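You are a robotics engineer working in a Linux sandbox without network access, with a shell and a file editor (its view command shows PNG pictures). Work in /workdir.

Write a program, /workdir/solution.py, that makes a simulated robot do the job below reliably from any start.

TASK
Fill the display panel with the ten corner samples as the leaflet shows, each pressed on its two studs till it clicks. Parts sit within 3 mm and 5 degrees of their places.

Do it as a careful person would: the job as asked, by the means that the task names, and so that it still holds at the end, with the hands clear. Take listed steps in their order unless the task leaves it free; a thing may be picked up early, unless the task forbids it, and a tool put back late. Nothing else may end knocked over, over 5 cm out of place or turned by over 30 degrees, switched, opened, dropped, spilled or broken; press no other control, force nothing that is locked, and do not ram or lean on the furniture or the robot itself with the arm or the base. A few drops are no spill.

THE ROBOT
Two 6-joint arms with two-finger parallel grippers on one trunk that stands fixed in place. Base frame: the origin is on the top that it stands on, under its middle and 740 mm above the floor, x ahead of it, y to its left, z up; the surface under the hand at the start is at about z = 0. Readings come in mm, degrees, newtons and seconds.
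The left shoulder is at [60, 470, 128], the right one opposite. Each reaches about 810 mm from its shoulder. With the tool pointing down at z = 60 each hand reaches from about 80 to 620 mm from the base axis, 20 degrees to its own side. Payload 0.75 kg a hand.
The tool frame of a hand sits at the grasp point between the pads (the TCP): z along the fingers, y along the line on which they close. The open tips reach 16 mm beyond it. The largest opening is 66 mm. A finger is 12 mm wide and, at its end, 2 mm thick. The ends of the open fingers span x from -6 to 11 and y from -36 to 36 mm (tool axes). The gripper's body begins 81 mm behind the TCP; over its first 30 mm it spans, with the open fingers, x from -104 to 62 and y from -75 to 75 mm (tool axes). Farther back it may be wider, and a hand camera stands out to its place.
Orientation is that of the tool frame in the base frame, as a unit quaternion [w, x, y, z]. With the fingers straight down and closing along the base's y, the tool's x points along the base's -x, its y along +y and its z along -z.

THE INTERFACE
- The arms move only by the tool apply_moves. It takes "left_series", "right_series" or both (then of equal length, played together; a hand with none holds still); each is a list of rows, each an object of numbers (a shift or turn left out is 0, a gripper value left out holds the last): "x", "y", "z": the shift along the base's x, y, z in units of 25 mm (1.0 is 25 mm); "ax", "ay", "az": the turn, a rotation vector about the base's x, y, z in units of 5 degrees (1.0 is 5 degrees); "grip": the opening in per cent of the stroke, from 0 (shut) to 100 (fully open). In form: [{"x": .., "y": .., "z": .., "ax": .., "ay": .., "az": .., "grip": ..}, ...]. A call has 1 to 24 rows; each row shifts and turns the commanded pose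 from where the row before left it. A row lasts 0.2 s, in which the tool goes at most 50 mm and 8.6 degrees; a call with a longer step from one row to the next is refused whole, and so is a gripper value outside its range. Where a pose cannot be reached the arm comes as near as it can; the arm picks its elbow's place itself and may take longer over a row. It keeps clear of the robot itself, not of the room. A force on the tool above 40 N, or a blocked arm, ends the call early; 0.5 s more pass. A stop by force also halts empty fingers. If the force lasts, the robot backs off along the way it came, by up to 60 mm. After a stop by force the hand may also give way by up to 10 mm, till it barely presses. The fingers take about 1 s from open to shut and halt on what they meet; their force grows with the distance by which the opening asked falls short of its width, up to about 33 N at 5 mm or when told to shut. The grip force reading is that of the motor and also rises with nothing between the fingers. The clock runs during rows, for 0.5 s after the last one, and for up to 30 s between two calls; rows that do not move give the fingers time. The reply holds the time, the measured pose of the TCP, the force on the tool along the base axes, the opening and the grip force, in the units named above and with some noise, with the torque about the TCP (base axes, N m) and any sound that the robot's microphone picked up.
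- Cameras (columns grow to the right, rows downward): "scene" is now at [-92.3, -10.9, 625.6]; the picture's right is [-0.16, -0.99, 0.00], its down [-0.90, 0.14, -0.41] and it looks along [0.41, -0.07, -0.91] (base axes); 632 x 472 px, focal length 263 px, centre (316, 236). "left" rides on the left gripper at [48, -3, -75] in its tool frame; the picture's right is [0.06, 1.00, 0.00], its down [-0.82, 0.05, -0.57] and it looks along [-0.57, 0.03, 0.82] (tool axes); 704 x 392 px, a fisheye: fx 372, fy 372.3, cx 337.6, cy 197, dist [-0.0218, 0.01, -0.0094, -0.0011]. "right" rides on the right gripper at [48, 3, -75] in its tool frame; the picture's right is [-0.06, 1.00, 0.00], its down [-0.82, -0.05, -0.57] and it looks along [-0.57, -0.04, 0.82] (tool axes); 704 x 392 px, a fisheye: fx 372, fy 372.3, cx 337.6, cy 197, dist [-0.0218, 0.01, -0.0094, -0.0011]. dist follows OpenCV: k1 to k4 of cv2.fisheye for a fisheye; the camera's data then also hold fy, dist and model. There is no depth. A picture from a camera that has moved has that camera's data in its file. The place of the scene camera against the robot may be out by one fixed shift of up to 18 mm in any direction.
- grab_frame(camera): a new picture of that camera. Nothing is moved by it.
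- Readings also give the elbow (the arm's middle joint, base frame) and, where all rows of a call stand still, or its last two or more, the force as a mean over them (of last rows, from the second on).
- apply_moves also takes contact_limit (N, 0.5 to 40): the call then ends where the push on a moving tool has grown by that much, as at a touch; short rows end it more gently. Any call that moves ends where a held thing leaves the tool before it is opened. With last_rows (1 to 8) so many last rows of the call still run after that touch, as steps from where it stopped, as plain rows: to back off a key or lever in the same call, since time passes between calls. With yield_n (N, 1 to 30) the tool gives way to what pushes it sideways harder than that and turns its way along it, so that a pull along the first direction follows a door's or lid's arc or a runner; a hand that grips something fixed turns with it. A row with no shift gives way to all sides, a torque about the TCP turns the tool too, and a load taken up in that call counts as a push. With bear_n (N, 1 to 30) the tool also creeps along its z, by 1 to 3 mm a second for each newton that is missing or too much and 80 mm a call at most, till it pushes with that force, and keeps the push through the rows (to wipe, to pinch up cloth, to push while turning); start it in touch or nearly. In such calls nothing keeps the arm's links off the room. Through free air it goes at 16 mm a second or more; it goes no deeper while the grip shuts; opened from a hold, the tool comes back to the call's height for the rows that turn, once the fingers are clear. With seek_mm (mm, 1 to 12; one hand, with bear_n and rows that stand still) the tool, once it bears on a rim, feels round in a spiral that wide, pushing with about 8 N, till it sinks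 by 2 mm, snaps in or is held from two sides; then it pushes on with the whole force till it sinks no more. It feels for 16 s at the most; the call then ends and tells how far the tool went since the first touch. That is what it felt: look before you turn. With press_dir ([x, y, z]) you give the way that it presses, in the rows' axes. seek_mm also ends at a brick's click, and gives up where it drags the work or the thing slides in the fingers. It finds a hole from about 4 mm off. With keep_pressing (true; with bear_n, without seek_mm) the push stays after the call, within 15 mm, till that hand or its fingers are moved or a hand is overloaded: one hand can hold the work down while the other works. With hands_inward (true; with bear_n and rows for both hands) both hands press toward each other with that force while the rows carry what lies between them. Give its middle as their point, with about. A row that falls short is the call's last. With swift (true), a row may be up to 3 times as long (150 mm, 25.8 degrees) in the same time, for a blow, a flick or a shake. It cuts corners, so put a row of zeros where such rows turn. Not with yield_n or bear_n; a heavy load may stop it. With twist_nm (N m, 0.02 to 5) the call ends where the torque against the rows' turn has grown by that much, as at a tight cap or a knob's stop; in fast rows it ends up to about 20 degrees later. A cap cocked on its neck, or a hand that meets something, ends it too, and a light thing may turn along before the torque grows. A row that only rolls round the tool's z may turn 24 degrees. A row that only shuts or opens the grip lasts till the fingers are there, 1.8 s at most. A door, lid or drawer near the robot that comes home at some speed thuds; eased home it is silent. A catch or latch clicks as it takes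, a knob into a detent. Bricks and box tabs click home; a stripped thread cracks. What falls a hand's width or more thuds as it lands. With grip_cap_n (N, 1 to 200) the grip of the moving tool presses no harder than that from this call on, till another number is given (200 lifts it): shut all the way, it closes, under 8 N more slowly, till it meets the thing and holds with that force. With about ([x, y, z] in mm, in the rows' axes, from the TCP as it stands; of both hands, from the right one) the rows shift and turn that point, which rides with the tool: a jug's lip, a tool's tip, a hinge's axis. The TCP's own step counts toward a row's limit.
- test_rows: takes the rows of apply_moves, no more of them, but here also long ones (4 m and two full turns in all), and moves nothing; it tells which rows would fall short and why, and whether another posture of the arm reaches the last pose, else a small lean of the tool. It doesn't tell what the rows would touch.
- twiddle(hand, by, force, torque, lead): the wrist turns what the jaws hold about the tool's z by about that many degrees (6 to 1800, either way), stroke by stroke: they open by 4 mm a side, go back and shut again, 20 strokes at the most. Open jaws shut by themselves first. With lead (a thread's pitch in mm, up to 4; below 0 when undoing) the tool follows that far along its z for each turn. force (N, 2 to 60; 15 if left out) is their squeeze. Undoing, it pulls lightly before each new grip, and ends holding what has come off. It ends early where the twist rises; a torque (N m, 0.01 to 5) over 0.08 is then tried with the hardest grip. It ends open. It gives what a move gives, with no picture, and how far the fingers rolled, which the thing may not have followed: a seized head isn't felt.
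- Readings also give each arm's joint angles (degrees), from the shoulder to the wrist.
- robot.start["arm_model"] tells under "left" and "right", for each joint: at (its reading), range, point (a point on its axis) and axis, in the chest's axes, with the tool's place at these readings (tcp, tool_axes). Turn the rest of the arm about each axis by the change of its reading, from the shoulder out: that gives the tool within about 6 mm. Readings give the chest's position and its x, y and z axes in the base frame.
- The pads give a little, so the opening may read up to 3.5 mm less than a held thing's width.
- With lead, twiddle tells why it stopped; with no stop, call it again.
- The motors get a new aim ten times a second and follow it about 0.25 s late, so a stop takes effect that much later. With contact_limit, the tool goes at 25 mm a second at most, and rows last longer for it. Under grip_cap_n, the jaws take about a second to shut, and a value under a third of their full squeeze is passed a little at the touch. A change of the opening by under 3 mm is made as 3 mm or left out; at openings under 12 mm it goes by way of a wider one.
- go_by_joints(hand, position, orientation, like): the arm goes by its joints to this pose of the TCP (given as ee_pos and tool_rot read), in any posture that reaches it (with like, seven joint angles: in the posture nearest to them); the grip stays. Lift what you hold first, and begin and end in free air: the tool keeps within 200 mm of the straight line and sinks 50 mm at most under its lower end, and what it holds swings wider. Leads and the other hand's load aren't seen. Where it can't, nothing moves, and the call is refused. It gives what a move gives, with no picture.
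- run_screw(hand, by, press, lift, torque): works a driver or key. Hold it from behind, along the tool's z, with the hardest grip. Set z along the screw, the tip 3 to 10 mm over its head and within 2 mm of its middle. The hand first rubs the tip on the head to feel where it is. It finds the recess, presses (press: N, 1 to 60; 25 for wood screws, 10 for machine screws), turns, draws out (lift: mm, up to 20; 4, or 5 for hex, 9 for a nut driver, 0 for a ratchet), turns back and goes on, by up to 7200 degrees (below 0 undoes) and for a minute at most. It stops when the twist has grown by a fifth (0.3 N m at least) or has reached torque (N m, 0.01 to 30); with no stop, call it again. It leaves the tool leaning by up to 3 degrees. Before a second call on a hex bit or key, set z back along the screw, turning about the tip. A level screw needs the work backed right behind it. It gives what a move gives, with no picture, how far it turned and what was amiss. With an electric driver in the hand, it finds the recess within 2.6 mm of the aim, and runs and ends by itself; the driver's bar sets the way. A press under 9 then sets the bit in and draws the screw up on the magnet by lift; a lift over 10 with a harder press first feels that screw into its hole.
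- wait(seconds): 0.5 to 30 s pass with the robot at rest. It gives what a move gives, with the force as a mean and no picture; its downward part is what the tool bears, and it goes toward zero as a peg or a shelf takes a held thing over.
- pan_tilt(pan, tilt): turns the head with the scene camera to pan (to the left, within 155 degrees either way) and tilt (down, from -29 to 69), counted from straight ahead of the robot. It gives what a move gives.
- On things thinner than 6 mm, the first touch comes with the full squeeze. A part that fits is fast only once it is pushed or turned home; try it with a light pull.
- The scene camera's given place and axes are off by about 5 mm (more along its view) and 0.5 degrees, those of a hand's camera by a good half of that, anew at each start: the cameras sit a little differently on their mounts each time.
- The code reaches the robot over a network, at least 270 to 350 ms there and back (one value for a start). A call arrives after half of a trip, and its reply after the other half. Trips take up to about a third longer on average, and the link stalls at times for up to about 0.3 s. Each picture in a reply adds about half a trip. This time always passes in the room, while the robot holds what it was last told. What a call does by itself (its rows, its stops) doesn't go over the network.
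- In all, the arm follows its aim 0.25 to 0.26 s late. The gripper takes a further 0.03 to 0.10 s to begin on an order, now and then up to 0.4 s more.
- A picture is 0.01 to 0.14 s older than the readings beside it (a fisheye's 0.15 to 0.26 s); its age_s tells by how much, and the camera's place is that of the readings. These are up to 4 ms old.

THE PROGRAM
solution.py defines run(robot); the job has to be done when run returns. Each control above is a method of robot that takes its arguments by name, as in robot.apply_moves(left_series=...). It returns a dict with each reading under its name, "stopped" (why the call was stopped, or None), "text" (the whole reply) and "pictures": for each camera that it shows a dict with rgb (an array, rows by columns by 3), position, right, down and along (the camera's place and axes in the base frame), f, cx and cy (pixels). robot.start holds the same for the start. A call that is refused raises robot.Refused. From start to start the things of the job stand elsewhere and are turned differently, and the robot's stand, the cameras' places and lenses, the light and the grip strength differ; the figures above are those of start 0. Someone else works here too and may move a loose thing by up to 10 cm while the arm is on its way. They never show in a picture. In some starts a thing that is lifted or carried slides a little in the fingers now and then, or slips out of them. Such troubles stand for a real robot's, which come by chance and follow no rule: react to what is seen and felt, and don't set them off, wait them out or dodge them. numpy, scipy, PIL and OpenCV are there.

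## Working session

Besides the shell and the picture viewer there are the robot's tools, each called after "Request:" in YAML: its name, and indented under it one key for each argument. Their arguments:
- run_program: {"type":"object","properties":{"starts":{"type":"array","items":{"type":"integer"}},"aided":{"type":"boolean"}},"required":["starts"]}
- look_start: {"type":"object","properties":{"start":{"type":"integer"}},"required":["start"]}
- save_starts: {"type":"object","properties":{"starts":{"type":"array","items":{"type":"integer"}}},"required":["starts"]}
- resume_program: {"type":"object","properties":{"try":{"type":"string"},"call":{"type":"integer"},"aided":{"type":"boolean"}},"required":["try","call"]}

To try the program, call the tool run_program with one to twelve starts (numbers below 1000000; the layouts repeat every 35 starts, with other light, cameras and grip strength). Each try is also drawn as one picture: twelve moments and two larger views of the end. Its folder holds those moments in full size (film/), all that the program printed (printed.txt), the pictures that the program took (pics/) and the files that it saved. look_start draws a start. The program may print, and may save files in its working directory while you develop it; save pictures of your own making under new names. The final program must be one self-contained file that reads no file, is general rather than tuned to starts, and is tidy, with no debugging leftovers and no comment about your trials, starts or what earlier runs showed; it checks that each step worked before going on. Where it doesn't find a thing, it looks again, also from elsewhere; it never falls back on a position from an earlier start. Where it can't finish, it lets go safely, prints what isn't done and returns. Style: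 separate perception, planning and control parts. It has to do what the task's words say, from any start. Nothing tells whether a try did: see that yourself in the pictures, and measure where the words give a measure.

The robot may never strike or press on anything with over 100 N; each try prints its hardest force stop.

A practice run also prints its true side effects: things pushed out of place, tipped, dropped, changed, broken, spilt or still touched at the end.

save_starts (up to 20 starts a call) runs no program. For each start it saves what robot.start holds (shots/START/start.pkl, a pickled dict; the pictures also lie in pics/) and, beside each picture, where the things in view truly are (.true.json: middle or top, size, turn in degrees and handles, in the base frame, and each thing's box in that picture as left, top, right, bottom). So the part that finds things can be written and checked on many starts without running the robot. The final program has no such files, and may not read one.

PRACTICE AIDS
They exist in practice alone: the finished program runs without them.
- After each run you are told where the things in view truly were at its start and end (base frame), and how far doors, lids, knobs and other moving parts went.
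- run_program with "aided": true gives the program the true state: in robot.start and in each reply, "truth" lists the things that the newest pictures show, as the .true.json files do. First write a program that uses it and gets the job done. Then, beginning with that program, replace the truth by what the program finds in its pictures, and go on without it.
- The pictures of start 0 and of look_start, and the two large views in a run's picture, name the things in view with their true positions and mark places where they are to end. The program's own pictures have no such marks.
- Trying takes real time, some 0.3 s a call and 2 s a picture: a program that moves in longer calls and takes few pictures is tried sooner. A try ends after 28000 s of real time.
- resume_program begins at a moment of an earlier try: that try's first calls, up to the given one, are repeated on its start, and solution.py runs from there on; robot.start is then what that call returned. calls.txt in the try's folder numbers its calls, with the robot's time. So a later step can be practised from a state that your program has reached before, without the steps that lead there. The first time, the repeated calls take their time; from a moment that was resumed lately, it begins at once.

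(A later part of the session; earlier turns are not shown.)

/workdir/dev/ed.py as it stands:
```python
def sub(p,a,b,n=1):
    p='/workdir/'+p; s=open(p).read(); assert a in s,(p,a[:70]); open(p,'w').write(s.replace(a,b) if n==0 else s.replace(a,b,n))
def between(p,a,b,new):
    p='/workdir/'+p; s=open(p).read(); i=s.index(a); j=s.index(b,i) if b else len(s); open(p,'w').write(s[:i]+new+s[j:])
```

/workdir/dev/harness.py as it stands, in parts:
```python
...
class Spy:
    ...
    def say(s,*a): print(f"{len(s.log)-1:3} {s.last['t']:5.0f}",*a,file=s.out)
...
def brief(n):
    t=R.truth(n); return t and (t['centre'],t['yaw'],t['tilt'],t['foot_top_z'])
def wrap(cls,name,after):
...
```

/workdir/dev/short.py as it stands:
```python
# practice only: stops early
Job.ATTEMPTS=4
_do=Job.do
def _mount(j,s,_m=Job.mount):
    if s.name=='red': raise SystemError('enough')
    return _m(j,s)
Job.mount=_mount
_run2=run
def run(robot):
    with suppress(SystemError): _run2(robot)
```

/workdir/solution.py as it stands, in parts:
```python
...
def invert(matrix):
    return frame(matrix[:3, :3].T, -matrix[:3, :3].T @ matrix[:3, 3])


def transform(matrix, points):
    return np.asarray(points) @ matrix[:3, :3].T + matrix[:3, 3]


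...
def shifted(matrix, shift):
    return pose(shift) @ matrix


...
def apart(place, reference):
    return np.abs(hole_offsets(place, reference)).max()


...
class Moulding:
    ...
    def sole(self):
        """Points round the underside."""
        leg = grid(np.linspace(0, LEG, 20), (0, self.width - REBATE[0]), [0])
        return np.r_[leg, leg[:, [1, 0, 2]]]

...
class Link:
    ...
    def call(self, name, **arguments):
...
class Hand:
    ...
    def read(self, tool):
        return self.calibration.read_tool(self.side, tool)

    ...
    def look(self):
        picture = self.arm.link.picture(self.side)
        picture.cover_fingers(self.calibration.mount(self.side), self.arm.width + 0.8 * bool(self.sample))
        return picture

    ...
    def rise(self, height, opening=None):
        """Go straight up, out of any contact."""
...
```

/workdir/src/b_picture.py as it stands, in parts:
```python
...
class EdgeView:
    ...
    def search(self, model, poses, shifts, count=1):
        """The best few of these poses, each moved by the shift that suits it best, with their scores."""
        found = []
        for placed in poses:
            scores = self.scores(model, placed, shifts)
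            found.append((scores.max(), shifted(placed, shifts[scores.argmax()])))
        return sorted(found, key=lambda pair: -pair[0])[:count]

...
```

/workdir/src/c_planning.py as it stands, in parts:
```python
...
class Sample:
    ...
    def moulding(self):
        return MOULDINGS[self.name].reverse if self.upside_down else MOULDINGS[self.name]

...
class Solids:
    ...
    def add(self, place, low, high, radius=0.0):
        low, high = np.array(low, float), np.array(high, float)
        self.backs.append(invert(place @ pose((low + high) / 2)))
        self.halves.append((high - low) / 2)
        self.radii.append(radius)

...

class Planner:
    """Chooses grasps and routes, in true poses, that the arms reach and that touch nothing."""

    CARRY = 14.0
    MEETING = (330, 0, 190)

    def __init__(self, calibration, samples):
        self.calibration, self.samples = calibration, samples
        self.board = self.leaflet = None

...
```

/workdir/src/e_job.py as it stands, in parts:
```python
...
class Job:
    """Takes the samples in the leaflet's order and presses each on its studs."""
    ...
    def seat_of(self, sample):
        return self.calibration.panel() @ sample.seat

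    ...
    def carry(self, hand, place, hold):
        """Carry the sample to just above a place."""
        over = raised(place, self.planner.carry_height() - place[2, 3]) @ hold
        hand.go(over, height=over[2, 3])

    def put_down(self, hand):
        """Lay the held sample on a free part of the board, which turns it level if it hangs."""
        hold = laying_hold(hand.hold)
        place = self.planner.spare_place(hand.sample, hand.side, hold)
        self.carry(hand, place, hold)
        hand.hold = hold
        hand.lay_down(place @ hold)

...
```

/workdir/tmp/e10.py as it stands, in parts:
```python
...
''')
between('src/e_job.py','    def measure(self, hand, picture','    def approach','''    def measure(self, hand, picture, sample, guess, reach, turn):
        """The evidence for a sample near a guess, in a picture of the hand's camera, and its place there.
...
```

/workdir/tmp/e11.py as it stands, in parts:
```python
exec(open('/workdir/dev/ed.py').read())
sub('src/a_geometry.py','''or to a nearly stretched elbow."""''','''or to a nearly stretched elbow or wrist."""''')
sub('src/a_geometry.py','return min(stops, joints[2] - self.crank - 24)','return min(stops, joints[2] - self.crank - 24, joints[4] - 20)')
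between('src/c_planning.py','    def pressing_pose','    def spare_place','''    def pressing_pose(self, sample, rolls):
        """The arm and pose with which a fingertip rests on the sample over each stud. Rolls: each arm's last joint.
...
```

View /workdir/tmp/a.png

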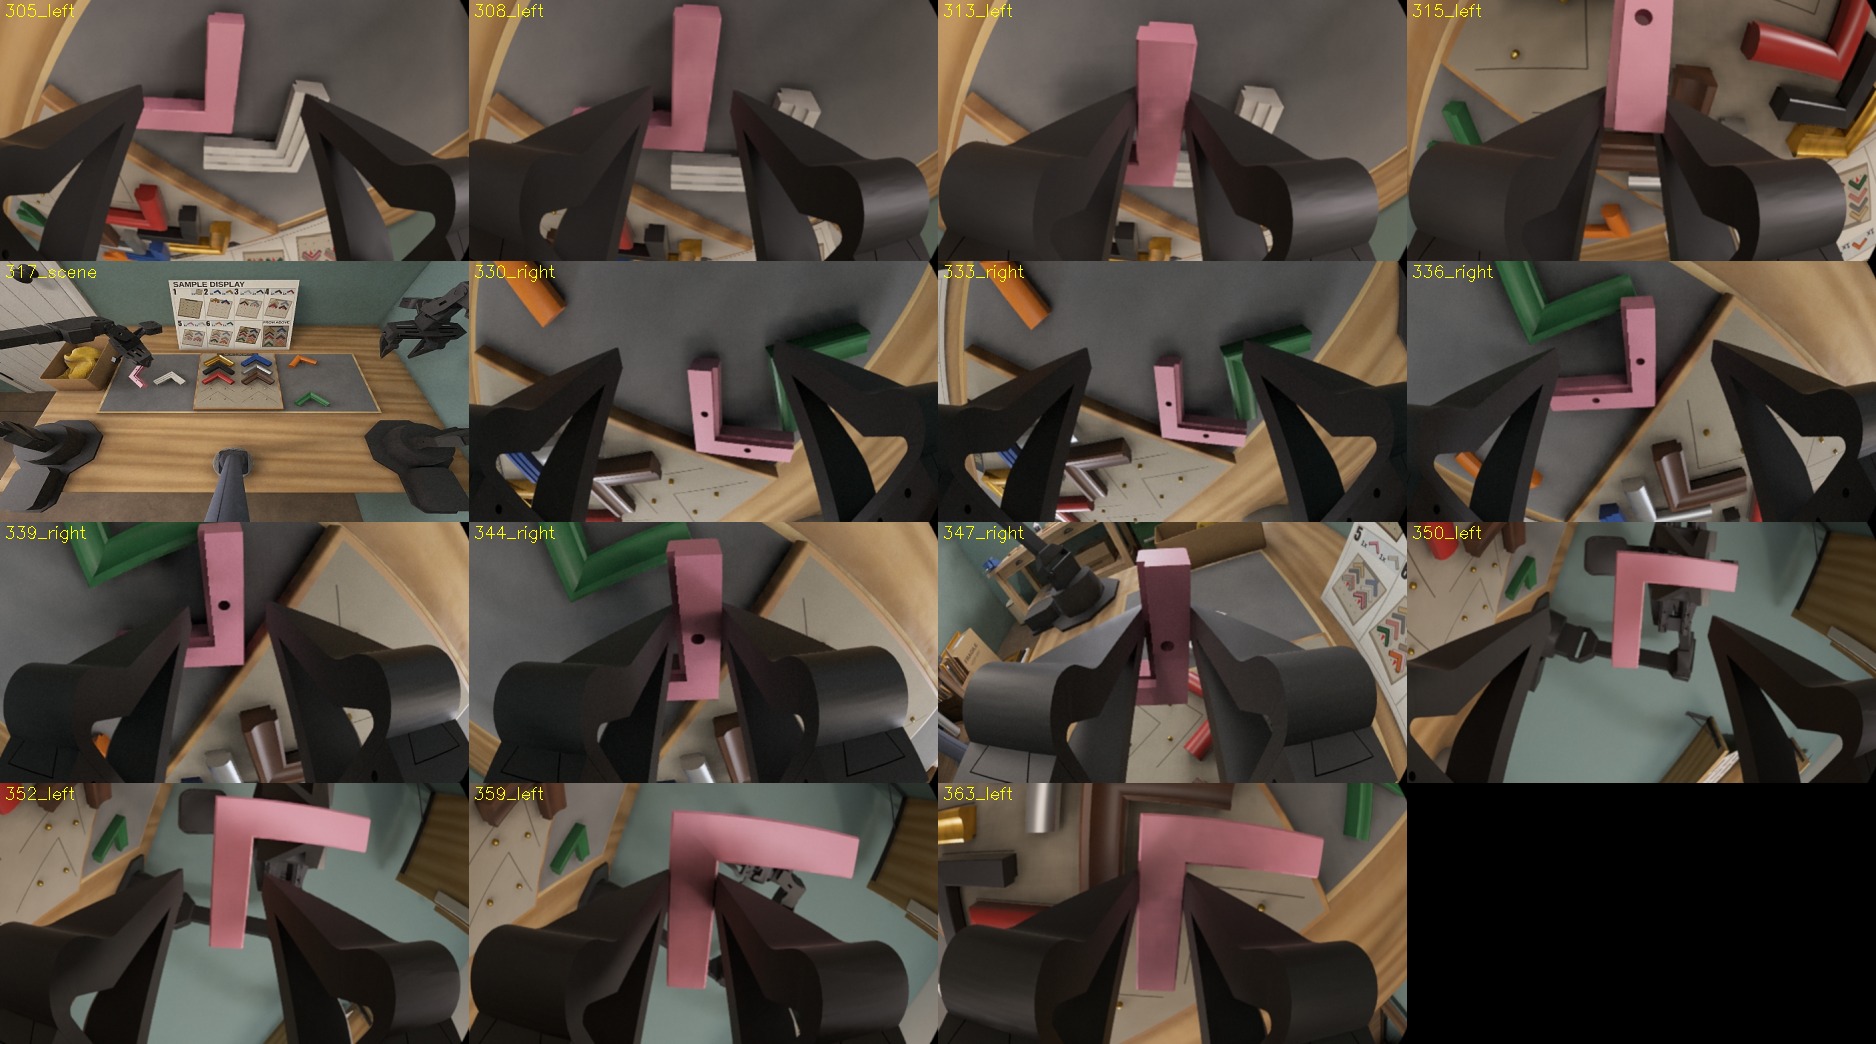

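```bash
cd /workdir && cat > tmp/sw.py <<'EOF'
import re,glob,numpy as np,collections
rows=[]
for f in sorted(glob.glob('/workdir/runs/0[23][0-9]_*/trace.txt')):
    run=f.split('/')[-2]
    if int(run[:3])<26: continue
    cur=None
    for l in open(f):
        m=re.search(r'== (\w+) (\w+) at .* hold \[ *([\d.]+) +([\d.]+) +([\d.]+) *\] lean (\d+) flipped (\w+)(.*)',l)
        if m: cur=dict(run=run,name=m[1],side=m[2],along=max(float(m[3]),float(m[4])),lean=int(m[6]),flip=m[7]=='True',up='UPSIDE' in m[8],lift=0,carry=0,gap=None,stage=0,i=l[:3]); continue
        if not cur: continue
        m=re.search(r'held (\w+) .* slid \[(.*)\]',l)
        if m and cur['stage']<2:
            v=[float(x) for x in m[2].split()]; a=v[4] if m[1]=='True' else 90
            cur['lift' if cur['stage']==0 else 'carry']=a
        m=re.search(r'took gap \[(.*)\]',l)
        if m and cur['stage']==0: cur['gap']=float(m[1].split()[2]); cur['stage']=1; rows.append(cur)
        if cur['stage']==0 and ('has swung' in l or "isn't seen in the f" in l): cur['stage']=2; rows.append(cur)
        if 'left the tool' in l and cur['stage']==1 and '!' in l: cur['out']=1
        if re.search(r'holes|DROPPED|meeting|put down|SETBACK',l) and cur['stage']==1: cur['stage']=2
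print(len(rows))
def table(key):
    G=collections.defaultdict(list)
    for r in rows: G[key(r)].append(r)
    for k in sorted(G):
        g=G[k]; print(k,len(g),'lift>4:',sum(abs(r['lift'])>4 for r in g),'lift>8:',sum(abs(r['lift'])>8 for r in g),'carry>3:',sum(abs(r['carry'])>3 for r in g),'carry>8:',sum(abs(r['carry'])>8 for r in g))
table(lambda r:(r['flip'],r['lean'])); table(lambda r:r['name'])
for r in rows:
    if abs(r['lift'])>7 or abs(r['carry'])>4: print(r['run'],r['i'],r['name'],r['side'],r['along'],r['lean'],r['flip'],r['up'],r['gap'],r['lift'],r['carry'])
EOF
python tmp/sw.py
```

```text
729
(False, 0) 317 lift>4: 10 lift>8: 1 carry>3: 10 carry>8: 0
(False, 10) 171 lift>4: 2 lift>8: 2 carry>3: 4 carry>8: 0
(False, 12) 5 lift>4: 0 lift>8: 0 carry>3: 0 carry>8: 0
(False, 20) 31 lift>4: 1 lift>8: 0 carry>3: 2 carry>8: 0
(False, 28) 7 lift>4: 0 lift>8: 0 carry>3: 0 carry>8: 0
(True, 0) 106 lift>4: 1 lift>8: 1 carry>3: 3 carry>8: 0
(True, 10) 76 lift>4: 2 lift>8: 1 carry>3: 4 carry>8: 0
(True, 15) 1 lift>4: 0 lift>8: 0 carry>3: 0 carry>8: 0
(True, 20) 12 lift>4: 2 lift>8: 2 carry>3: 0 carry>8: 0
(True, 28) 3 lift>4: 0 lift>8: 0 carry>3: 0 carry>8: 0
black 69 lift>4: 5 lift>8: 2 carry>3: 0 carry>8: 0
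blue 109 lift>4: 2 lift>8: 0 carry>3: 2 carry>8: 0
brown 64 lift>4: 2 lift>8: 1 carry>3: 3 carry>8: 0
gold 98 lift>4: 0 lift>8: 0 carry>3: 2 carry>8: 0
green 61 lift>4: 2 lift>8: 1 carry>3: 4 carry>8: 0
orange 63 lift>4: 0 lift>8: 0 carry>3: 2 carry>8: 0
pink 72 lift>4: 2 lift>8: 2 carry>3: 1 carry>8: 0
red 59 lift>4: 1 lift>8: 1 carry>3: 2 carry>8: 0
silver 70 lift>4: 4 lift>8: 0 carry>3: 5 carry>8: 0
white 64 lift>4: 0 lift>8: 0 carry>3: 2 carry>8: 0
026_start0 141 brown left 43.6 20 False False 3.8 -0.4 -4.3
026_start0 302 green right 44.9 10 True False 6.2 0 4.4
026_start25 271 pink left 35.9 10 False False None -13.6 0
026_start25 341 orange right 36.0 0 False False 6.3 0 -4.4
026_start29  89 silver right 34.0 0 False False 9.8 -5.5 5.0
026_start30 241 orange right 36.0 0 False False 3.1 0 -5.2
028_start3 228 red right 37.9 10 False False 6.4 0 -4.1
028_start32 179 red right 37.9 10 False False 6.2 0 -4.6
029_start12 380 green right 44.9 10 True False 16.3 27.1 0
029_start2 161 brown right 42.0 0 True False 10.9 -8.7 -2.0
029_start4  75 gold left 44.9 10 True False 4.3 0 4.1
030_start12 222 red right 37.9 10 False False 11.0 -9.9 0
030_start14 229 pink left 33.0 0 False False 9.0 -12.3 0
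030_start19 151 brown left 43.6 20 False False 2.6 -0.7 -4.2
030_start21 278 pink left 35.9 10 False False 6.4 0 -4.5
030_start4 185 brown right 38.0 0 False False 6.5 -7.3 0
032_start1020  23 blue right 36.0 0 False False 4.5 0 -7.7
032_start1020  77 silver right 34.0 0 False False 9.8 -3.7 4.1
033_start3 354 black right 47.6 20 True True None 11.1 0
033_start8 395 black right 47.6 20 True True None 15.8 0
034_start21 297 green right 42.0 0 True False 5.9 0 4.8
```

```bash
cd /workdir && cat > tmp/e12.py <<'EOF'
exec(open('/workdir/dev/ed.py').read())
sub('src/c_planning.py','''class Planner:
''','''def run_up(moulding, hanging_place, place):
    """From where a hanging sample comes down to its place, so that its low edge trails and doesn't jam."""
    before, after = transform(hanging_place, moulding.sole()), transform(place, moulding.sole())
    return shifted(place, (after - before)[before[:, 2].argmin()] * (1.7, 1.7, 0))


class Planner:
''')
sub('src/e_job.py','''        self.carry(hand, place, hold)
        hand.hold = hold
''','''        self.carry(hand, run_up(hand.sample.moulding, place @ hold @ invert(hand.hold), place), hold)
        hand.hold = hold
''')
EOF
python tmp/e12.py; cat > dev/swing.py <<'EOF'
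# practice only: shakes a lightly held sample before its carry, so that it swings in the fingers
_done=set(); _carry=Job.carry
def carry_swing(j,hand,place,hold):
    s=hand.sample
    if s.name in _done or apart(place,j.seat_of(s))>5 or s.name not in SWING_NAMES: return _carry(j,hand,place,hold)
    _done.add(s.name); hand.rise(45); key=hand.side+'_series'
    for amp in (0,.8,1.8,3,4.5):
        rows=[{'grip':0},{},{},{}]+([{'z':amp},{},{'z':-amp},{}]*2 if amp else [])
        j.link.call('apply_moves',**{key:rows},grip_cap_n=1,**({'swift':True} if amp>1.9 else {})); hand.look(); t=brief(s.name)
        R.say('  SHAKEN',s.name,amp,t,hand.arm.width)
        if not hand.grips or (t and t[2]>45): break
    j.link.call('apply_moves',**{key:[{'grip':0},{},{}]},grip_cap_n=200)
    _carry(j,hand,place,hold)
Job.carry=carry_swing
SWING_NAMES=['blue','gold','silver','black']
_holds=holds
def holds(m): return [(h,c-3*bool(h[:2,0].sum()>0)) for h,c in _holds(m)]
wrap(Hand,'lay_down',lambda r,h,g:(h.look(),R.say('  LAID',[(x.name,brief(x.name)) for x in R.job.samples if not x.seated][0])))
EOF
python dev/build.py dev dev/swing.py; cat dev/build.py; tail -n 12 dev/short.py >> solution.py; sed -i "s/if s.name=='red': raise SystemError/if s.name=='brown': raise SystemError/; s/^Job.ATTEMPTS=4/Job.ATTEMPTS=7/" solution.py; python -m py_compile solution.py
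```

```text
2334 lines
"""python dev/build.py [dev]: join the parts into solution.py (with 'dev': plus the logging harness)."""
import sys
ORDER=['a_geometry','b_picture','b_sample','b_panel','b_survey','c_planning','d_control','e_job']
s=''.join(open(f'/workdir/src/{n}.py').read() for n in ORDER)
if sys.argv[1:]: s+='\n\n'+open('/workdir/dev/harness.py').read()+''.join('\n'+open(f).read() for f in sys.argv[2:])
open('/workdir/solution.py','w').write(s); compile(s,'solution.py','exec'); print(len(s.splitlines()),'lines')
```

Request:
run_program:
  starts: [1,13]
  aided: true

```text
start 1: the program ran to its end; ended at 309 s after 182 calls; force stops 0; side effects: none; picture: runs/036_start1/film.png
truly, at the start (base frame, mm): gold corner sample middle [476.0, 343.0, 19.0], turned -24.0 degrees; black corner sample middle [464.0, 210.0, 18.0], turned -89.0 degrees; red corner sample middle [358.0, -240.0, 18.0], turned -77.0 degrees; white corner sample middle [358.0, 210.0, 18.0], turned -91.0 degrees; green corner sample middle [191.0, -245.0, 18.0], turned -117.0 degrees; blue corner sample middle [285.0, -420.0, 19.0], turned -102.0 degrees; silver corner sample middle [495.0, -398.0, 18.0], turned -43.0 degrees; brown corner sample middle [252.0, 210.0, 19.0], turned -94.0 degrees; pink corner sample middle [269.0, 360.0, 18.0], turned 160.0 degrees; orange corner sample middle [463.0, -240.0, 18.0], turned -76.0 degrees; display panel middle [357.0, -15.0, 20.0], turned -90.0 degrees; sample job board middle [357.0, -15.0, 5.0], turned -90.0 degrees; leaflet middle [645.0, 3.0, 133.0], turned -88.0 degrees
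truly, at the end (base frame, mm): gold corner sample middle [449.0, 49.0, 35.0], turned -90.0 degrees; black corner sample middle [401.0, 49.0, 34.0], turned -90.0 degrees; red corner sample middle [358.0, -240.0, 18.0], turned -77.0 degrees; white corner sample middle [358.0, 210.0, 18.0], turned -91.0 degrees; green corner sample middle [191.0, -245.0, 18.0], turned -117.0 degrees; blue corner sample middle [450.0, -79.0, 35.0], turned -90.0 degrees; silver corner sample middle [400.0, -79.0, 34.0], turned -90.0 degrees; brown corner sample middle [252.0, 210.0, 19.0], turned -94.0 degrees; pink corner sample middle [269.0, 360.0, 18.0], turned 160.0 degrees; orange corner sample middle [463.0, -240.0, 18.0], turned -76.0 degrees; display panel middle [356.0, -15.0, 20.0], turned -90.0 degrees; sample job board middle [357.0, -15.0, 5.0], turned -90.0 degrees; leaflet middle [645.0, 3.0, 133.0], turned -88.0 degrees; shirt tray middle [422.0, 505.0, 45.0], turned -90.0 degrees; yellow shirt middle [424.0, 509.0, 36.0], its own corners (two of the hem, then the upper outer ends) [[319.0, 494.0, 6.0], [408.0, 469.0, 6.0], [493.0, 448.0, 12.0], [353.0, 565.0, 5.0]], the middle of its top edge [525.0, 559.0, 12.0], 21% lying open

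start 13: the program ran to its end; ended at 311 s after 176 calls; force stops 0; side effects: none; picture: runs/036_start13/film.png
truly, at the start (base frame, mm): gold corner sample middle [519.0, 340.0, 19.0], turned -98.0 degrees; black corner sample middle [464.0, 210.0, 18.0], turned -89.0 degrees; red corner sample middle [358.0, -240.0, 18.0], turned -77.0 degrees; white corner sample middle [358.0, 210.0, 18.0], turned -91.0 degrees; green corner sample middle [253.0, -240.0, 18.0], turned -92.0 degrees; blue corner sample middle [251.0, -383.0, 19.0], turned 104.0 degrees; silver corner sample middle [426.0, -410.0, 18.0], turned 98.0 degrees; brown corner sample middle [155.0, 219.0, 14.0], turned 120.0 degrees; pink corner sample middle [289.0, 346.0, 18.0], turned -75.0 degrees; orange corner sample middle [463.0, -240.0, 18.0], turned -76.0 degrees; display panel middle [357.0, -15.0, 20.0], turned -90.0 degrees; sample job board middle [357.0, -15.0, 5.0], turned -90.0 degrees; leaflet middle [638.0, -12.0, 133.0], turned -90.0 degrees
truly, at the end (base frame, mm): gold corner sample middle [449.0, 49.0, 35.0], turned -90.0 degrees; black corner sample middle [401.0, 49.0, 34.0], turned -90.0 degrees; red corner sample middle [358.0, -240.0, 18.0], turned -77.0 degrees; white corner sample middle [358.0, 210.0, 18.0], turned -91.0 degrees; green corner sample middle [253.0, -240.0, 18.0], turned -92.0 degrees; blue corner sample middle [450.0, -79.0, 35.0], turned -90.0 degrees; silver corner sample middle [401.0, -79.0, 34.0], turned -90.0 degrees; brown corner sample middle [155.0, 219.0, 14.0], turned 120.0 degrees; pink corner sample middle [289.0, 346.0, 18.0], turned -75.0 degrees; orange corner sample middle [463.0, -240.0, 18.0],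 turned -76.0 degrees; display panel middle [357.0, -15.0, 20.0], turned -90.0 degrees; sample job board middle [357.0, -15.0, 5.0], turned -90.0 degrees; leaflet middle [638.0, -12.0, 133.0], turned -90.0 degrees; shirt tray middle [422.0, 505.0, 45.0], turned -90.0 degrees; yellow shirt middle [424.0, 509.0, 36.0], its own corners (two of the hem, then the upper outer ends) [[319.0, 494.0, 6.0], [408.0, 469.0, 6.0], [493.0, 448.0, 12.0], [353.0, 565.0, 5.0]], the middle of its top edge [525.0, 559.0, 12.0], 21% lying open
```

```bash
cd /workdir && ls && diff -r keep/src_035 src; grep SHAKEN runs/036_*/trace.txt | head -30; wc -l src/*.py
```

```text
__pycache__
dev
keep
pics
runs
shots
solution.py
src
start0
tmp
diff -r keep/src_035/c_planning.py src/c_planning.py
148a149,154
> def run_up(moulding, hanging_place, place):
>     """From where a hanging sample comes down to its place, so that its low edge trails and doesn't jam."""
>     before, after = transform(hanging_place, moulding.sole()), transform(place, moulding.sole())
>     return shifted(place, (after - before)[before[:, 2].argmin()] * (1.7, 1.7, 0))
> 
> 
diff -r keep/src_035/e_job.py src/e_job.py
254c254
<         self.carry(hand, place, hold)
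---
>         self.carry(hand, run_up(hand.sample.moulding, place @ hold @ invert(hand.hold), place), hold)
runs/036_start1/trace.txt: 34    76   SHAKEN blue 0 ([282.0, -418.0, 95.0], -101.0, 1, [85.0, 106.0]) 21.0
runs/036_start1/trace.txt: 36    79   SHAKEN blue 0.8 ([285.0, -418.0, 102.0], -101.0, 2, [91.0, 113.0]) 21.0
runs/036_start1/trace.txt: 38    83   SHAKEN blue 1.8 ([285.0, -416.0, 103.0], -101.0, 1, [92.0, 114.0]) 21.0
runs/036_start1/trace.txt: 40    87   SHAKEN blue 3 ([286.0, -418.0, 99.0], -101.0, 1, [88.0, 110.0]) 21.0
runs/036_start1/trace.txt: 42    91   SHAKEN blue 4.5 ([282.0, -419.0, 102.0], -101.0, 1, [91.0, 113.0]) 21.0
runs/036_start1/trace.txt: 74   139   SHAKEN gold 0 ([476.0, 344.0, 91.0], -24.0, 0, [81.0, 102.0]) 22.9
runs/036_start1/trace.txt: 76   143   SHAKEN gold 0.8 ([476.0, 344.0, 100.0], -24.0, 1, [89.0, 111.0]) 22.9
runs/036_start1/trace.txt: 78   146   SHAKEN gold 1.8 ([477.0, 344.0, 103.0], -24.0, 1, [92.0, 115.0]) 22.9
runs/036_start1/trace.txt: 80   150   SHAKEN gold 3 ([479.0, 343.0, 103.0], -23.0, 1, [91.0, 114.0]) 22.9
runs/036_start1/trace.txt: 82   154   SHAKEN gold 4.5 ([477.0, 338.0, 105.0], -24.0, 1, [94.0, 116.0]) 22.9
runs/036_start1/trace.txt:111   198   SHAKEN silver 0 ([492.0, -397.0, 89.0], -42.0, 1, [79.0, 98.0]) 18.9
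runs/036_start1/trace.txt:113   202   SHAKEN silver 0.8 ([496.0, -397.0, 101.0], -42.0, 1, [91.0, 110.0]) 18.9
runs/036_start1/trace.txt:115   206   SHAKEN silver 1.8 ([497.0, -397.0, 104.0], -42.0, 2, [94.0, 114.0]) 18.9
runs/036_start1/trace.txt:117   209   SHAKEN silver 3 ([496.0, -396.0, 103.0], -42.0, 2, [94.0, 113.0]) 18.9
runs/036_start1/trace.txt:119   213   SHAKEN silver 4.5 ([494.0, -398.0, 101.0], -42.0, 2, [91.0, 111.0]) 18.9
runs/036_start1/trace.txt:153   264   SHAKEN black 0 ([464.0, 211.0, 90.0], -88.0, 1, [80.0, 100.0]) 17.9
runs/036_start1/trace.txt:155   268   SHAKEN black 0.8 ([465.0, 211.0, 99.0], -88.0, 1, [90.0, 109.0]) 17.9
runs/036_start1/trace.txt:157   272   SHAKEN black 1.8 ([466.0, 210.0, 103.0], -88.0, 1, [93.0, 112.0]) 17.9
runs/036_start1/trace.txt:159   275   SHAKEN black 3 ([467.0, 208.0, 100.0], -88.0, 1, [91.0, 110.0]) 17.9
runs/036_start1/trace.txt:161   279   SHAKEN black 4.5 ([467.0, 209.0, 104.0], -88.0, 1, [94.0, 114.0]) 17.9
runs/036_start13/trace.txt: 34    77   SHAKEN blue 0 ([248.0, -384.0, 97.0], 103.0, 0, [88.0, 107.0]) 21.0
runs/036_start13/trace.txt: 36    80   SHAKEN blue 0.8 ([252.0, -382.0, 102.0], 103.0, 1, [91.0, 113.0]) 21.0
runs/036_start13/trace.txt: 38    84   SHAKEN blue 1.8 ([255.0, -381.0, 101.0], 103.0, 1, [91.0, 112.0]) 21.0
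runs/036_start13/trace.txt: 40    88   SHAKEN blue 3 ([251.0, -381.0, 106.0], 103.0, 1, [95.0, 116.0]) 21.0
runs/036_start13/trace.txt: 42    92   SHAKEN blue 4.5 ([252.0, -382.0, 103.0], 103.0, 1, [93.0, 114.0]) 21.0
runs/036_start13/trace.txt: 73   140   SHAKEN gold 0 ([519.0, 342.0, 89.0], -97.0, 1, [78.0, 100.0]) 22.9
runs/036_start13/trace.txt: 75   144   SHAKEN gold 0.8 ([521.0, 341.0, 96.0], -97.0, 0, [86.0, 107.0]) 22.9
runs/036_start13/trace.txt: 77   148   SHAKEN gold 1.8 ([519.0, 342.0, 102.0], -97.0, 1, [91.0, 113.0]) 22.9
runs/036_start13/trace.txt: 79   151   SHAKEN gold 3 ([520.0, 342.0, 101.0], -97.0, 1, [90.0, 112.0]) 22.9
runs/036_start13/trace.txt: 81   155   SHAKEN gold 4.5 ([521.0, 342.0, 103.0], -97.0, 1, [92.0, 114.0]) 22.9
   169 src/a_geometry.py
   259 src/b_panel.py
   238 src/b_picture.py
   280 src/b_sample.py
    91 src/b_survey.py
   409 src/c_planning.py
   335 src/d_control.py
   451 src/e_job.py
  2232 total
```

```bash
cd /workdir && cat src/e_job.py
```

```text
# ======================================================================
# The job
# ======================================================================

class Job:
    """Takes the samples in the leaflet's order and presses each on its studs."""

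    ATTEMPTS, TRIES_WITH_HOLD = 14, 2
    PLAIN, FAINT = 25, 14
    SWING = 8
    HEAD_VIEWS = [(0, 58), (-25, 52), (25, 52), (0, 68)]
    PANEL_VIEWS = [((-65, 25, 145), 0, 0), ((45, 70, 75), -135, 0), ((-95, 50, 65), -45, -15)]

    def __init__(self, robot):
        self.link = Link(robot)
        arms = self.link.arms
        mounts = {side: invert(arm.read) @ Picture(robot.start["pictures"][side]).camera for side, arm in arms.items()}
        self.calibration = Calibration({side: arm.linkage for side, arm in arms.items()}, mounts)
        self.samples = [Sample(*step) for step in LEAFLET]
        self.planner = Planner(self.calibration, self.samples)
        self.hands = {side: Hand(arm, self.planner) for side, arm in arms.items()}
        self.head_error = np.eye(4)
        self.head_view = None
        self.snaps_before = self.pops_before = self.tries_with_hold = 0

    def seated(self):
        return [(sample.moulding, sample.seat) for sample in self.samples if sample.seated]

    def seat_of(self, sample):
        return self.calibration.panel() @ sample.seat

    def holder(self):
        return next((hand for hand in self.hands.values() if hand.sample), None)

    def clicked(self):
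        """Whether one more sample is home than when listening began."""
        return self.link.snaps - self.snaps_before > self.link.pops - self.pops_before

    def listen_anew(self):
        self.snaps_before, self.pops_before = self.link.snaps, self.link.pops

    def make_way_for(self, hand):
        for other in self.hands.values():
            if other is not hand:
                other.park()

    # ---- Getting to know the table ----

    def look_over_table(self, view):
        if view != self.head_view:
            self.link.call("pan_tilt", pan=view[0], tilt=view[1])
            self.head_view = view
        return Survey(self.link.picture("scene"))

    def prepare(self):
        """Find the panel and the board, and calibrate both arms and the head's camera on the panel."""
        for view in self.HEAD_VIEWS:
            survey = self.look_over_table(view)
            placed = survey.panel(survey.picture.camera)
            if placed is not None:
                break
        else:
            raise Setback("the panel is not in sight")
        self.calibration.place_panel(survey.picture.camera @ placed, 12, 0.5)
        panel = self.calibration.panel()
        board = invert(panel) @ survey.board(panel @ invert(placed), panel)
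        self.planner.board = panel @ board
        for hand in self.hands.values():
            self.calibrate(hand)
        self.planner.board = self.calibration.panel() @ board
        self.head_error = self.calibration.panel() @ invert(survey.picture.camera @ placed)

    def calibrate(self, hand):
        self.make_way_for(hand)
        seen = 0
        for (x, y, z), yaw, lean in 2 * self.PANEL_VIEWS:
            above = self.calibration.panel() @ flat_pose(x, y * hand.outward, z, yaw * hand.outward)
            hand.go(above @ pose(turn=(0, 180 - lean, 0)), opening=STROKE)
            picture = self.link.picture(hand.side)
            self.calibration.observe_fingers(hand.side, picture, hand.arm.width)
            picture.cover_fingers(self.calibration.mount(hand.side), hand.arm.width)
            fit = self.calibration.observe(hand.side, picture)
            if fit:
                seen, hand.white = seen + 1, PanelView(picture, fit.placed).face_colour()
            if seen == len(self.PANEL_VIEWS):
                return
        raise Setback(f"the {hand.side} camera doesn't find the panel")

    def follow_panel(self, survey):
        """See in a picture of the head's camera whether the panel has been moved; whether it is in sight."""
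        camera = self.head_error @ survey.picture.camera
        placed = survey.panel(camera, self.seated())
        if placed is None:
            return False
        if np.abs(step_of(invert(camera @ placed) @ self.calibration.panel())[[0, 1, 5]] / (8, 8, 2)).max() > 1:
            self.calibration.place_panel(camera @ placed, 4, 1)
        return True

    def find_panel(self):
        self.make_way_for(None)
        self.calibration.doubt_panel(3, 0.6)
        if not any(self.follow_panel(self.look_over_table(view)) for view in self.HEAD_VIEWS):
            raise Setback("the panel is not in sight")

    def survey(self, wanted):
        """With both arms aside, find the loose samples, until the wanted one is among them.

        The head's camera may miss a sample or mistake it, so every other search begins at its last sure place.
        """
        self.make_way_for(None)
        for view in self.HEAD_VIEWS:
            survey = self.look_over_table(view)
            self.follow_panel(survey)
            camera = self.head_error @ survey.picture.camera
            if self.planner.leaflet is None:
                self.planner.leaflet = survey.leaflet(camera, self.planner.board)
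            room = self.planner.room()
            white = PanelView(survey.picture, invert(camera) @ self.calibration.panel(), self.seated()).face_colour()
            names = [sample.name for sample in self.samples if not sample.seated]
            sightings = survey.samples(camera, self.planner.board, white, names, lambda at: room.distances(at) > 5)
            self.planner.assign(sightings, camera[:3, 3])
            if wanted.sure_place is not None and wanted.setbacks % 2 == 0:
                wanted.place = wanted.sure_place
                return
            if wanted.place is not None:
                wanted.place = self.planner.rests(wanted, wanted.place)[0]
                return
        wanted.false_places.clear()
        raise Setback("it is not in sight")

    # ---- Taking a sample ----

    def choose_grasp(self, sample):
        for grasp in self.planner.grasps(sample, sample.place)[:8]:
            hand, tool = self.hands[grasp.side], sample.place @ grasp.hold
            self.make_way_for(hand)
            if hand.arm.reaches(hand.route(self.planner.viewpoint(tool), 95) + [hand.read(tool)]):
                sample.tried_grasps.append(grasp)
                return hand, grasp.hold
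        sample.false_places.append(sample.place)
        raise Setback("no grasp reaches it")

    def measure(self, hand, picture, sample, guess, reach, turn):
        """The evidence for a sample near a guess, in a picture of the hand's camera, and its place there.

        After a setback it may have fallen, so a wide search allows for it to lean and to lie either way up.
        """
        camera, found = self.calibration.camera(hand.side, picture), [(-np.inf, None)]
        fallen = sample.setbacks > 0 and reach > 10
        for moulding in [sample.moulding] + [sample.moulding.reverse] * fallen:
            view = SampleView(picture, moulding)
            place = view.lying(camera, guess, reach, turn, partial(self.planner.rests, sample))
            if fallen and not view.found(0.9):
                place = view.tumbled(camera, guess, partial(self.planner.is_above_ground, sample))
            if place is not None and view.has_own_colour(hand.white):
                found.append((view.evidence(), place))
        return max(found, key=itemgetter(0))

    def find_lying(self, hand, sample):
        """Measure a sample's place from its viewpoint; if it doesn't show plainly there, look round from farther up."""
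        picture = hand.look()
        evidence, place = self.measure(hand, picture, sample, sample.place, 20, 18)
        if evidence < self.PLAIN:
            sample.false_places.append(sample.place)
            hand.move(hand.tool @ pose((12, 0, -30)))
            picture = hand.look()
            found = [(evidence, place), self.measure(hand, picture, sample, sample.place, 32, 30)]
            camera = self.calibration.camera(hand.side, picture)
            rough = SampleView(picture, sample.moulding).anywhere(camera, sample.place, hand.white)
            if rough is not None:
                found.append(self.measure(hand, picture, sample, rough, 20, 18))
            evidence, place = max(found, key=itemgetter(0))
        if evidence < self.FAINT - 2 * sample.setbacks:
            raise Setback("it isn't where it was seen")
        sample.place = place
        if evidence >= self.PLAIN:
            sample.sure_place = place
        if sample.setbacks:
            placed = invert(self.calibration.camera(hand.side, picture)) @ place
            underside = SampleView(picture, MOULDINGS[sample.name].reverse)
            sample.upside_down = underside.shows_holes(placed, if_hidden=sample.upside_down)

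    def approach(self, sample):
        """Bring a hand over the sample, with a grasp that suits the sample's measured place."""
        for _ in range(3):
            hand, hold = self.choose_grasp(sample)
            guess = sample.place
            opening = self.planner.viewing_opening(sample, hand.side, guess @ hold)
            hand.go(self.planner.viewpoint(guess @ hold), opening=opening)
            self.find_lying(hand, sample)
            as_expected = apart(sample.place, guess) < 35 and hand.is_near(sample.place @ hold)
            if as_expected and self.planner.can_take(sample, hand.side, hold):
                return hand, hold
        sample.false_places.append(sample.place)
        raise Setback("no grasp suits it")

    def take(self, sample):
        """Pick the sample up, unless it sits on its studs, and measure how it lies in the fingers."""
        hand, hold = self.approach(sample)
        at_seat = apart(sample.place, self.seat_of(sample)) < 6
        if at_seat and not sample.stubborn and (self.clicked() or self.sits_on_studs(hand, sample)):
            return
        above = pose((0, 0, 22)) @ hold
        hand.move(sample.place @ above, opening=sample.taking_opening)
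        hand.settle(sample.place @ above, 2.5, 4, 2)
        _, place = self.measure(hand, hand.look(), sample, sample.place, 6, 3)
        if place is None:
            raise Setback("it has gone from under the hand")
        sample.place = place
        hand.reach_down(sample.place @ hold)
        hand.grip(sample)
        tool, hold = hand.tool, hand.hold
        hand.rise(30)
        if at_seat:
            self.listen_anew()
        sample.stubborn, sample.false_places, self.tries_with_hold = False, [], 0
        self.check_lift(hand, tool, hold)
        sample.tried_grasps = []

    def check_lift(self, hand, tool, hold):
        """A sample that has swung since the tool gripped it would drag or fall, so it is put back."""
        try:
            self.measure_hold(hand)
            if abs(step_of(invert(hold) @ hand.hold)[4]) > self.SWING:
                raise Setback("it has swung in the fingers")
        except Setback:
            hand.lay_down(tool)
            raise

    def measure_hold(self, hand):
        """Update how the sample lies in the fingers; gives the picture with the sample marked as hidden.

        One that is gripped but out of sight has swung, and is taken to hang from the pads.
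        """
        picture, moulding = hand.look(), hand.sample.moulding
        placed = SampleView(picture, moulding).held(self.calibration.mount(hand.side), hand.hold)
        if placed is None or not hand.grips:
            hand.hold, self.tries_with_hold = hanging(moulding, hand.hold, hand.tool), self.TRIES_WITH_HOLD
            raise Setback("it isn't seen in the fingers")
        hand.in_view = placed
        return picture.without([(moulding, placed)])

    def carry(self, hand, place, hold):
        """Carry the sample to just above a place."""
        over = raised(place, self.planner.carry_height() - place[2, 3]) @ hold
        hand.go(over, height=over[2, 3])

    def put_down(self, hand):
        """Lay the held sample on a free part of the board, which turns it level if it hangs."""
        hold = laying_hold(hand.hold)
        place = self.planner.spare_place(hand.sample, hand.side, hold)
        self.carry(hand, run_up(hand.sample.moulding, place @ hold @ invert(hand.hold), place), hold)
        hand.hold = hold
        hand.lay_down(place @ hold)

    def turn_over(self, giver):
        """Pass the sample to the other hand, which takes it from the other side."""
        self.tries_with_hold += 1
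        taker, = (hand for hand in self.hands.values() if hand is not giver)
        sample, reverse = giver.sample, giver.sample.moulding.reverse
        place, hold = self.planner.meeting(sample, giver.side, giver.hold, taker.side)
        giver.go(place @ reverse.flip @ giver.hold, height=Planner.MEETING[2])
        self.measure_hold(giver)
        place = giver.tool @ invert(giver.hold) @ reverse.flip
        try:
            taker.go(drawn_back(place @ hold, 60) @ pose((15, 0, 0)), height=Planner.MEETING[2], opening=STROKE)
            place = self.measure_offered(taker, reverse, place)
            taker.move(drawn_back(place @ hold, 25), opening=sample.taking_opening)
            taker.settle(drawn_back(place @ hold, 25), 2.5, 2.5, 2)
            sample.place = self.measure_offered(taker, reverse, place)
            taker.reach_down(sample.place @ hold)
            taker.grip(sample)
            giver.sample, sample.upside_down, self.tries_with_hold = None, not sample.upside_down, 0
        finally:
            empty = taker if giver.sample else giver
            empty.back_off()
            empty.park()
        self.measure_hold(taker)

    def measure_offered(self, hand, moulding, guess):
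        picture = hand.look()
        place = SampleView(picture, moulding).offered(self.calibration.camera(hand.side, picture), guess)
        if place is None:
            raise Setback("it isn't seen in the other hand")
        return place

    def get_hold(self, sample):
        """The hand that has come to hold the sample so that it can seat it; None if it sits on its studs."""
        if not sample.held:
            if sample.place is None:
                self.survey(sample)
            self.take(sample)
        for _ in range(5):
            hand, sound = self.holder(), self.tries_with_hold < self.TRIES_WITH_HOLD
            if hand and sound and sample.upside_down:
                self.turn_over(hand)
            elif hand and not (sound and self.planner.can_seat(sample, hand.side, hand.hold)):
                self.put_down(hand)
                self.take(sample)
            else:
                return hand
        raise Setback("no hold suits its seat")

    # ---- Seating a sample ----

    def sight_holes(self, hand):
        """From one picture: how high the held sample's holes are over the panel."""
        def in_free_air(panel):
            return transform(invert(panel) @ hand.in_view, HOLES)[:, 2].min() > STUD_HEIGHT + 1

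        picture = self.measure_hold(hand)
        fit = self.calibration.observe(hand.side, picture, self.seated(), in_free_air)
        if not fit:
            raise Setback("the panel isn't where it was")
        return hole_offsets(hand.in_view, fit.placed @ hand.sample.seat)

    def has_sunk(self, hand):
        offsets = self.sight_holes(hand)
        return offsets[:, 2].max() < 3 and np.abs(offsets[:, :2]).max() < 2.5

    def at_seat(self, hand, height):
        return raised(self.seat_of(hand.sample), height) @ hand.hold

    def set_on_studs(self, hand):
        """Line the holes up over the studs and lower the sample until it sits on them."""
        self.tries_with_hold += 1
        self.carry(hand, self.seat_of(hand.sample), hand.hold)
        self.sight_holes(hand)
        for _ in range(3):
            hand.move(self.at_seat(hand, 13), pace=12)
            hand.settle(self.at_seat(hand, 12), 1.2, 4, 2)
            if self.has_sunk(hand):
                return
            hand.settle(self.at_seat(hand, 9), 0.8, 3.5, 3)
            hand.lower_onto(self.at_seat(hand, 1))
            if self.has_sunk(hand):
                return
            hand.seek()
            if self.clicked() or self.has_sunk(hand):
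                return
            hand.rise(15)
            self.calibration.doubt_panel(1.5, 0.3)
        raise Setback("it doesn't go on its studs")

    def sits_on_studs(self, hand, sample):
        """Whether the hand's camera, looking down, sees the sample sit on its studs."""
        self.calibration.doubt_panel(1, 0.2)
        picture = hand.look()
        expected = invert(self.calibration.camera(hand.side, picture)) @ self.seat_of(sample)
        self.calibration.observe(hand.side, picture.without([(sample.moulding, expected)]), self.seated())
        camera, seat = self.calibration.camera(hand.side, picture), self.seat_of(sample)
        place = SampleView(picture, sample.moulding).lying(camera, seat, 8, 6, lambda guess: [raised(seat, 1)])
        return place is not None and apart(place, seat) < (6 if self.clicked() else 3.8)

    def press_with_fingertips(self, sample):
        """Press the sample home with a fingertip over each stud."""
        side, top = self.planner.pressing_pose(sample, {side: hand.arm.joints[5] for side, hand in self.hands.items()})
        hand = self.hands[side]
        self.make_way_for(hand)
        hand.go(raised(top, 18), height=top[2, 3] + 25, opening=PRESS_OPENING)
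        hand.settle(raised(top, 12), 1.5, 7, 3)
        hand.push(top, 4)
        hand.press(top, 30)
        hand.ease_off()
        hand.rise(35)
        if not self.sits_on_studs(hand, sample):
            raise Setback("it has come off its studs")

    def press_home(self, sample):
        """Press a sample that sits on its studs till it has clicked; after a pop, its neighbours too."""
        neighbours = [other for other in self.samples if other.seated and self.link.pops > self.pops_before]
        neighbours.sort(key=lambda other: apart(other.seat, sample.seat))
        for loose in (sample, *neighbours[:3], sample):
            if not self.clicked():
                self.press_with_fingertips(loose)
        if not self.clicked():
            sample.stubborn = True
            raise Setback("it doesn't click")

    def mount(self, sample):
        """One attempt at a sample, from wherever it is to its click."""
        hand = self.get_hold(sample)
        if hand:
            self.set_on_studs(hand)
            if not self.clicked():
                hand.press(hand.tool, 27, give=3)
            hand.release()
            sample.place = self.seat_of(sample)
            if not self.sits_on_studs(hand, sample):
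                raise Setback("it doesn't sit on its studs")
        self.press_home(sample)
        sample.seated = True

    # ---- The whole job ----

    def get_clear(self):
        """Lift the hands out of whatever they touch, keeping a sample that is still held."""
        for hand in self.hands.values():
            if not hand.grips:
                hand.forget_sample()
            if not hand.sample and hand.tool[2, 3] < 70:
                hand.release()
            if hand.tool[2, 3] < 75:
                hand.ease_off()
                hand.rise(80 - hand.tool[2, 3])

    def recover(self, sample):
        """After a setback: get clear, and find out anew where things are."""
        sample.setbacks += 1
        self.get_clear()
        if sample.held:
            self.find_panel()
        else:
            self.survey(sample)

    def persist(self, subject, step, recovery):
        """Try a step until it works; whether it did."""
        for attempt in range(self.ATTEMPTS):
            try:
                if attempt:
                    recovery()
                step()
                return True
            except (Setback, ValueError) as setback:
                print(f"{subject}: {setback}.")
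        return False

    def withdraw(self):
        self.get_clear()
        if self.holder():
            self.put_down(self.holder())
        self.make_way_for(None)

    def do(self):
        if self.persist("Getting ready", self.prepare, self.get_clear):
            for sample in self.samples:
                self.listen_anew()
                step, recovery = partial(self.mount, sample), partial(self.recover, sample)
                if not self.persist(f"The {sample.name} sample", step, recovery):
                    break
        if self.planner.board is not None:
            self.persist("Withdrawing", self.withdraw, self.get_clear)


def run(robot):
    job = Job(robot)
    job.do()
    missing = [sample.name for sample in job.samples if not sample.seated]
    print(f"Not on the panel: {', '.join(missing)}." if missing else "All ten samples have clicked onto the panel.")
```

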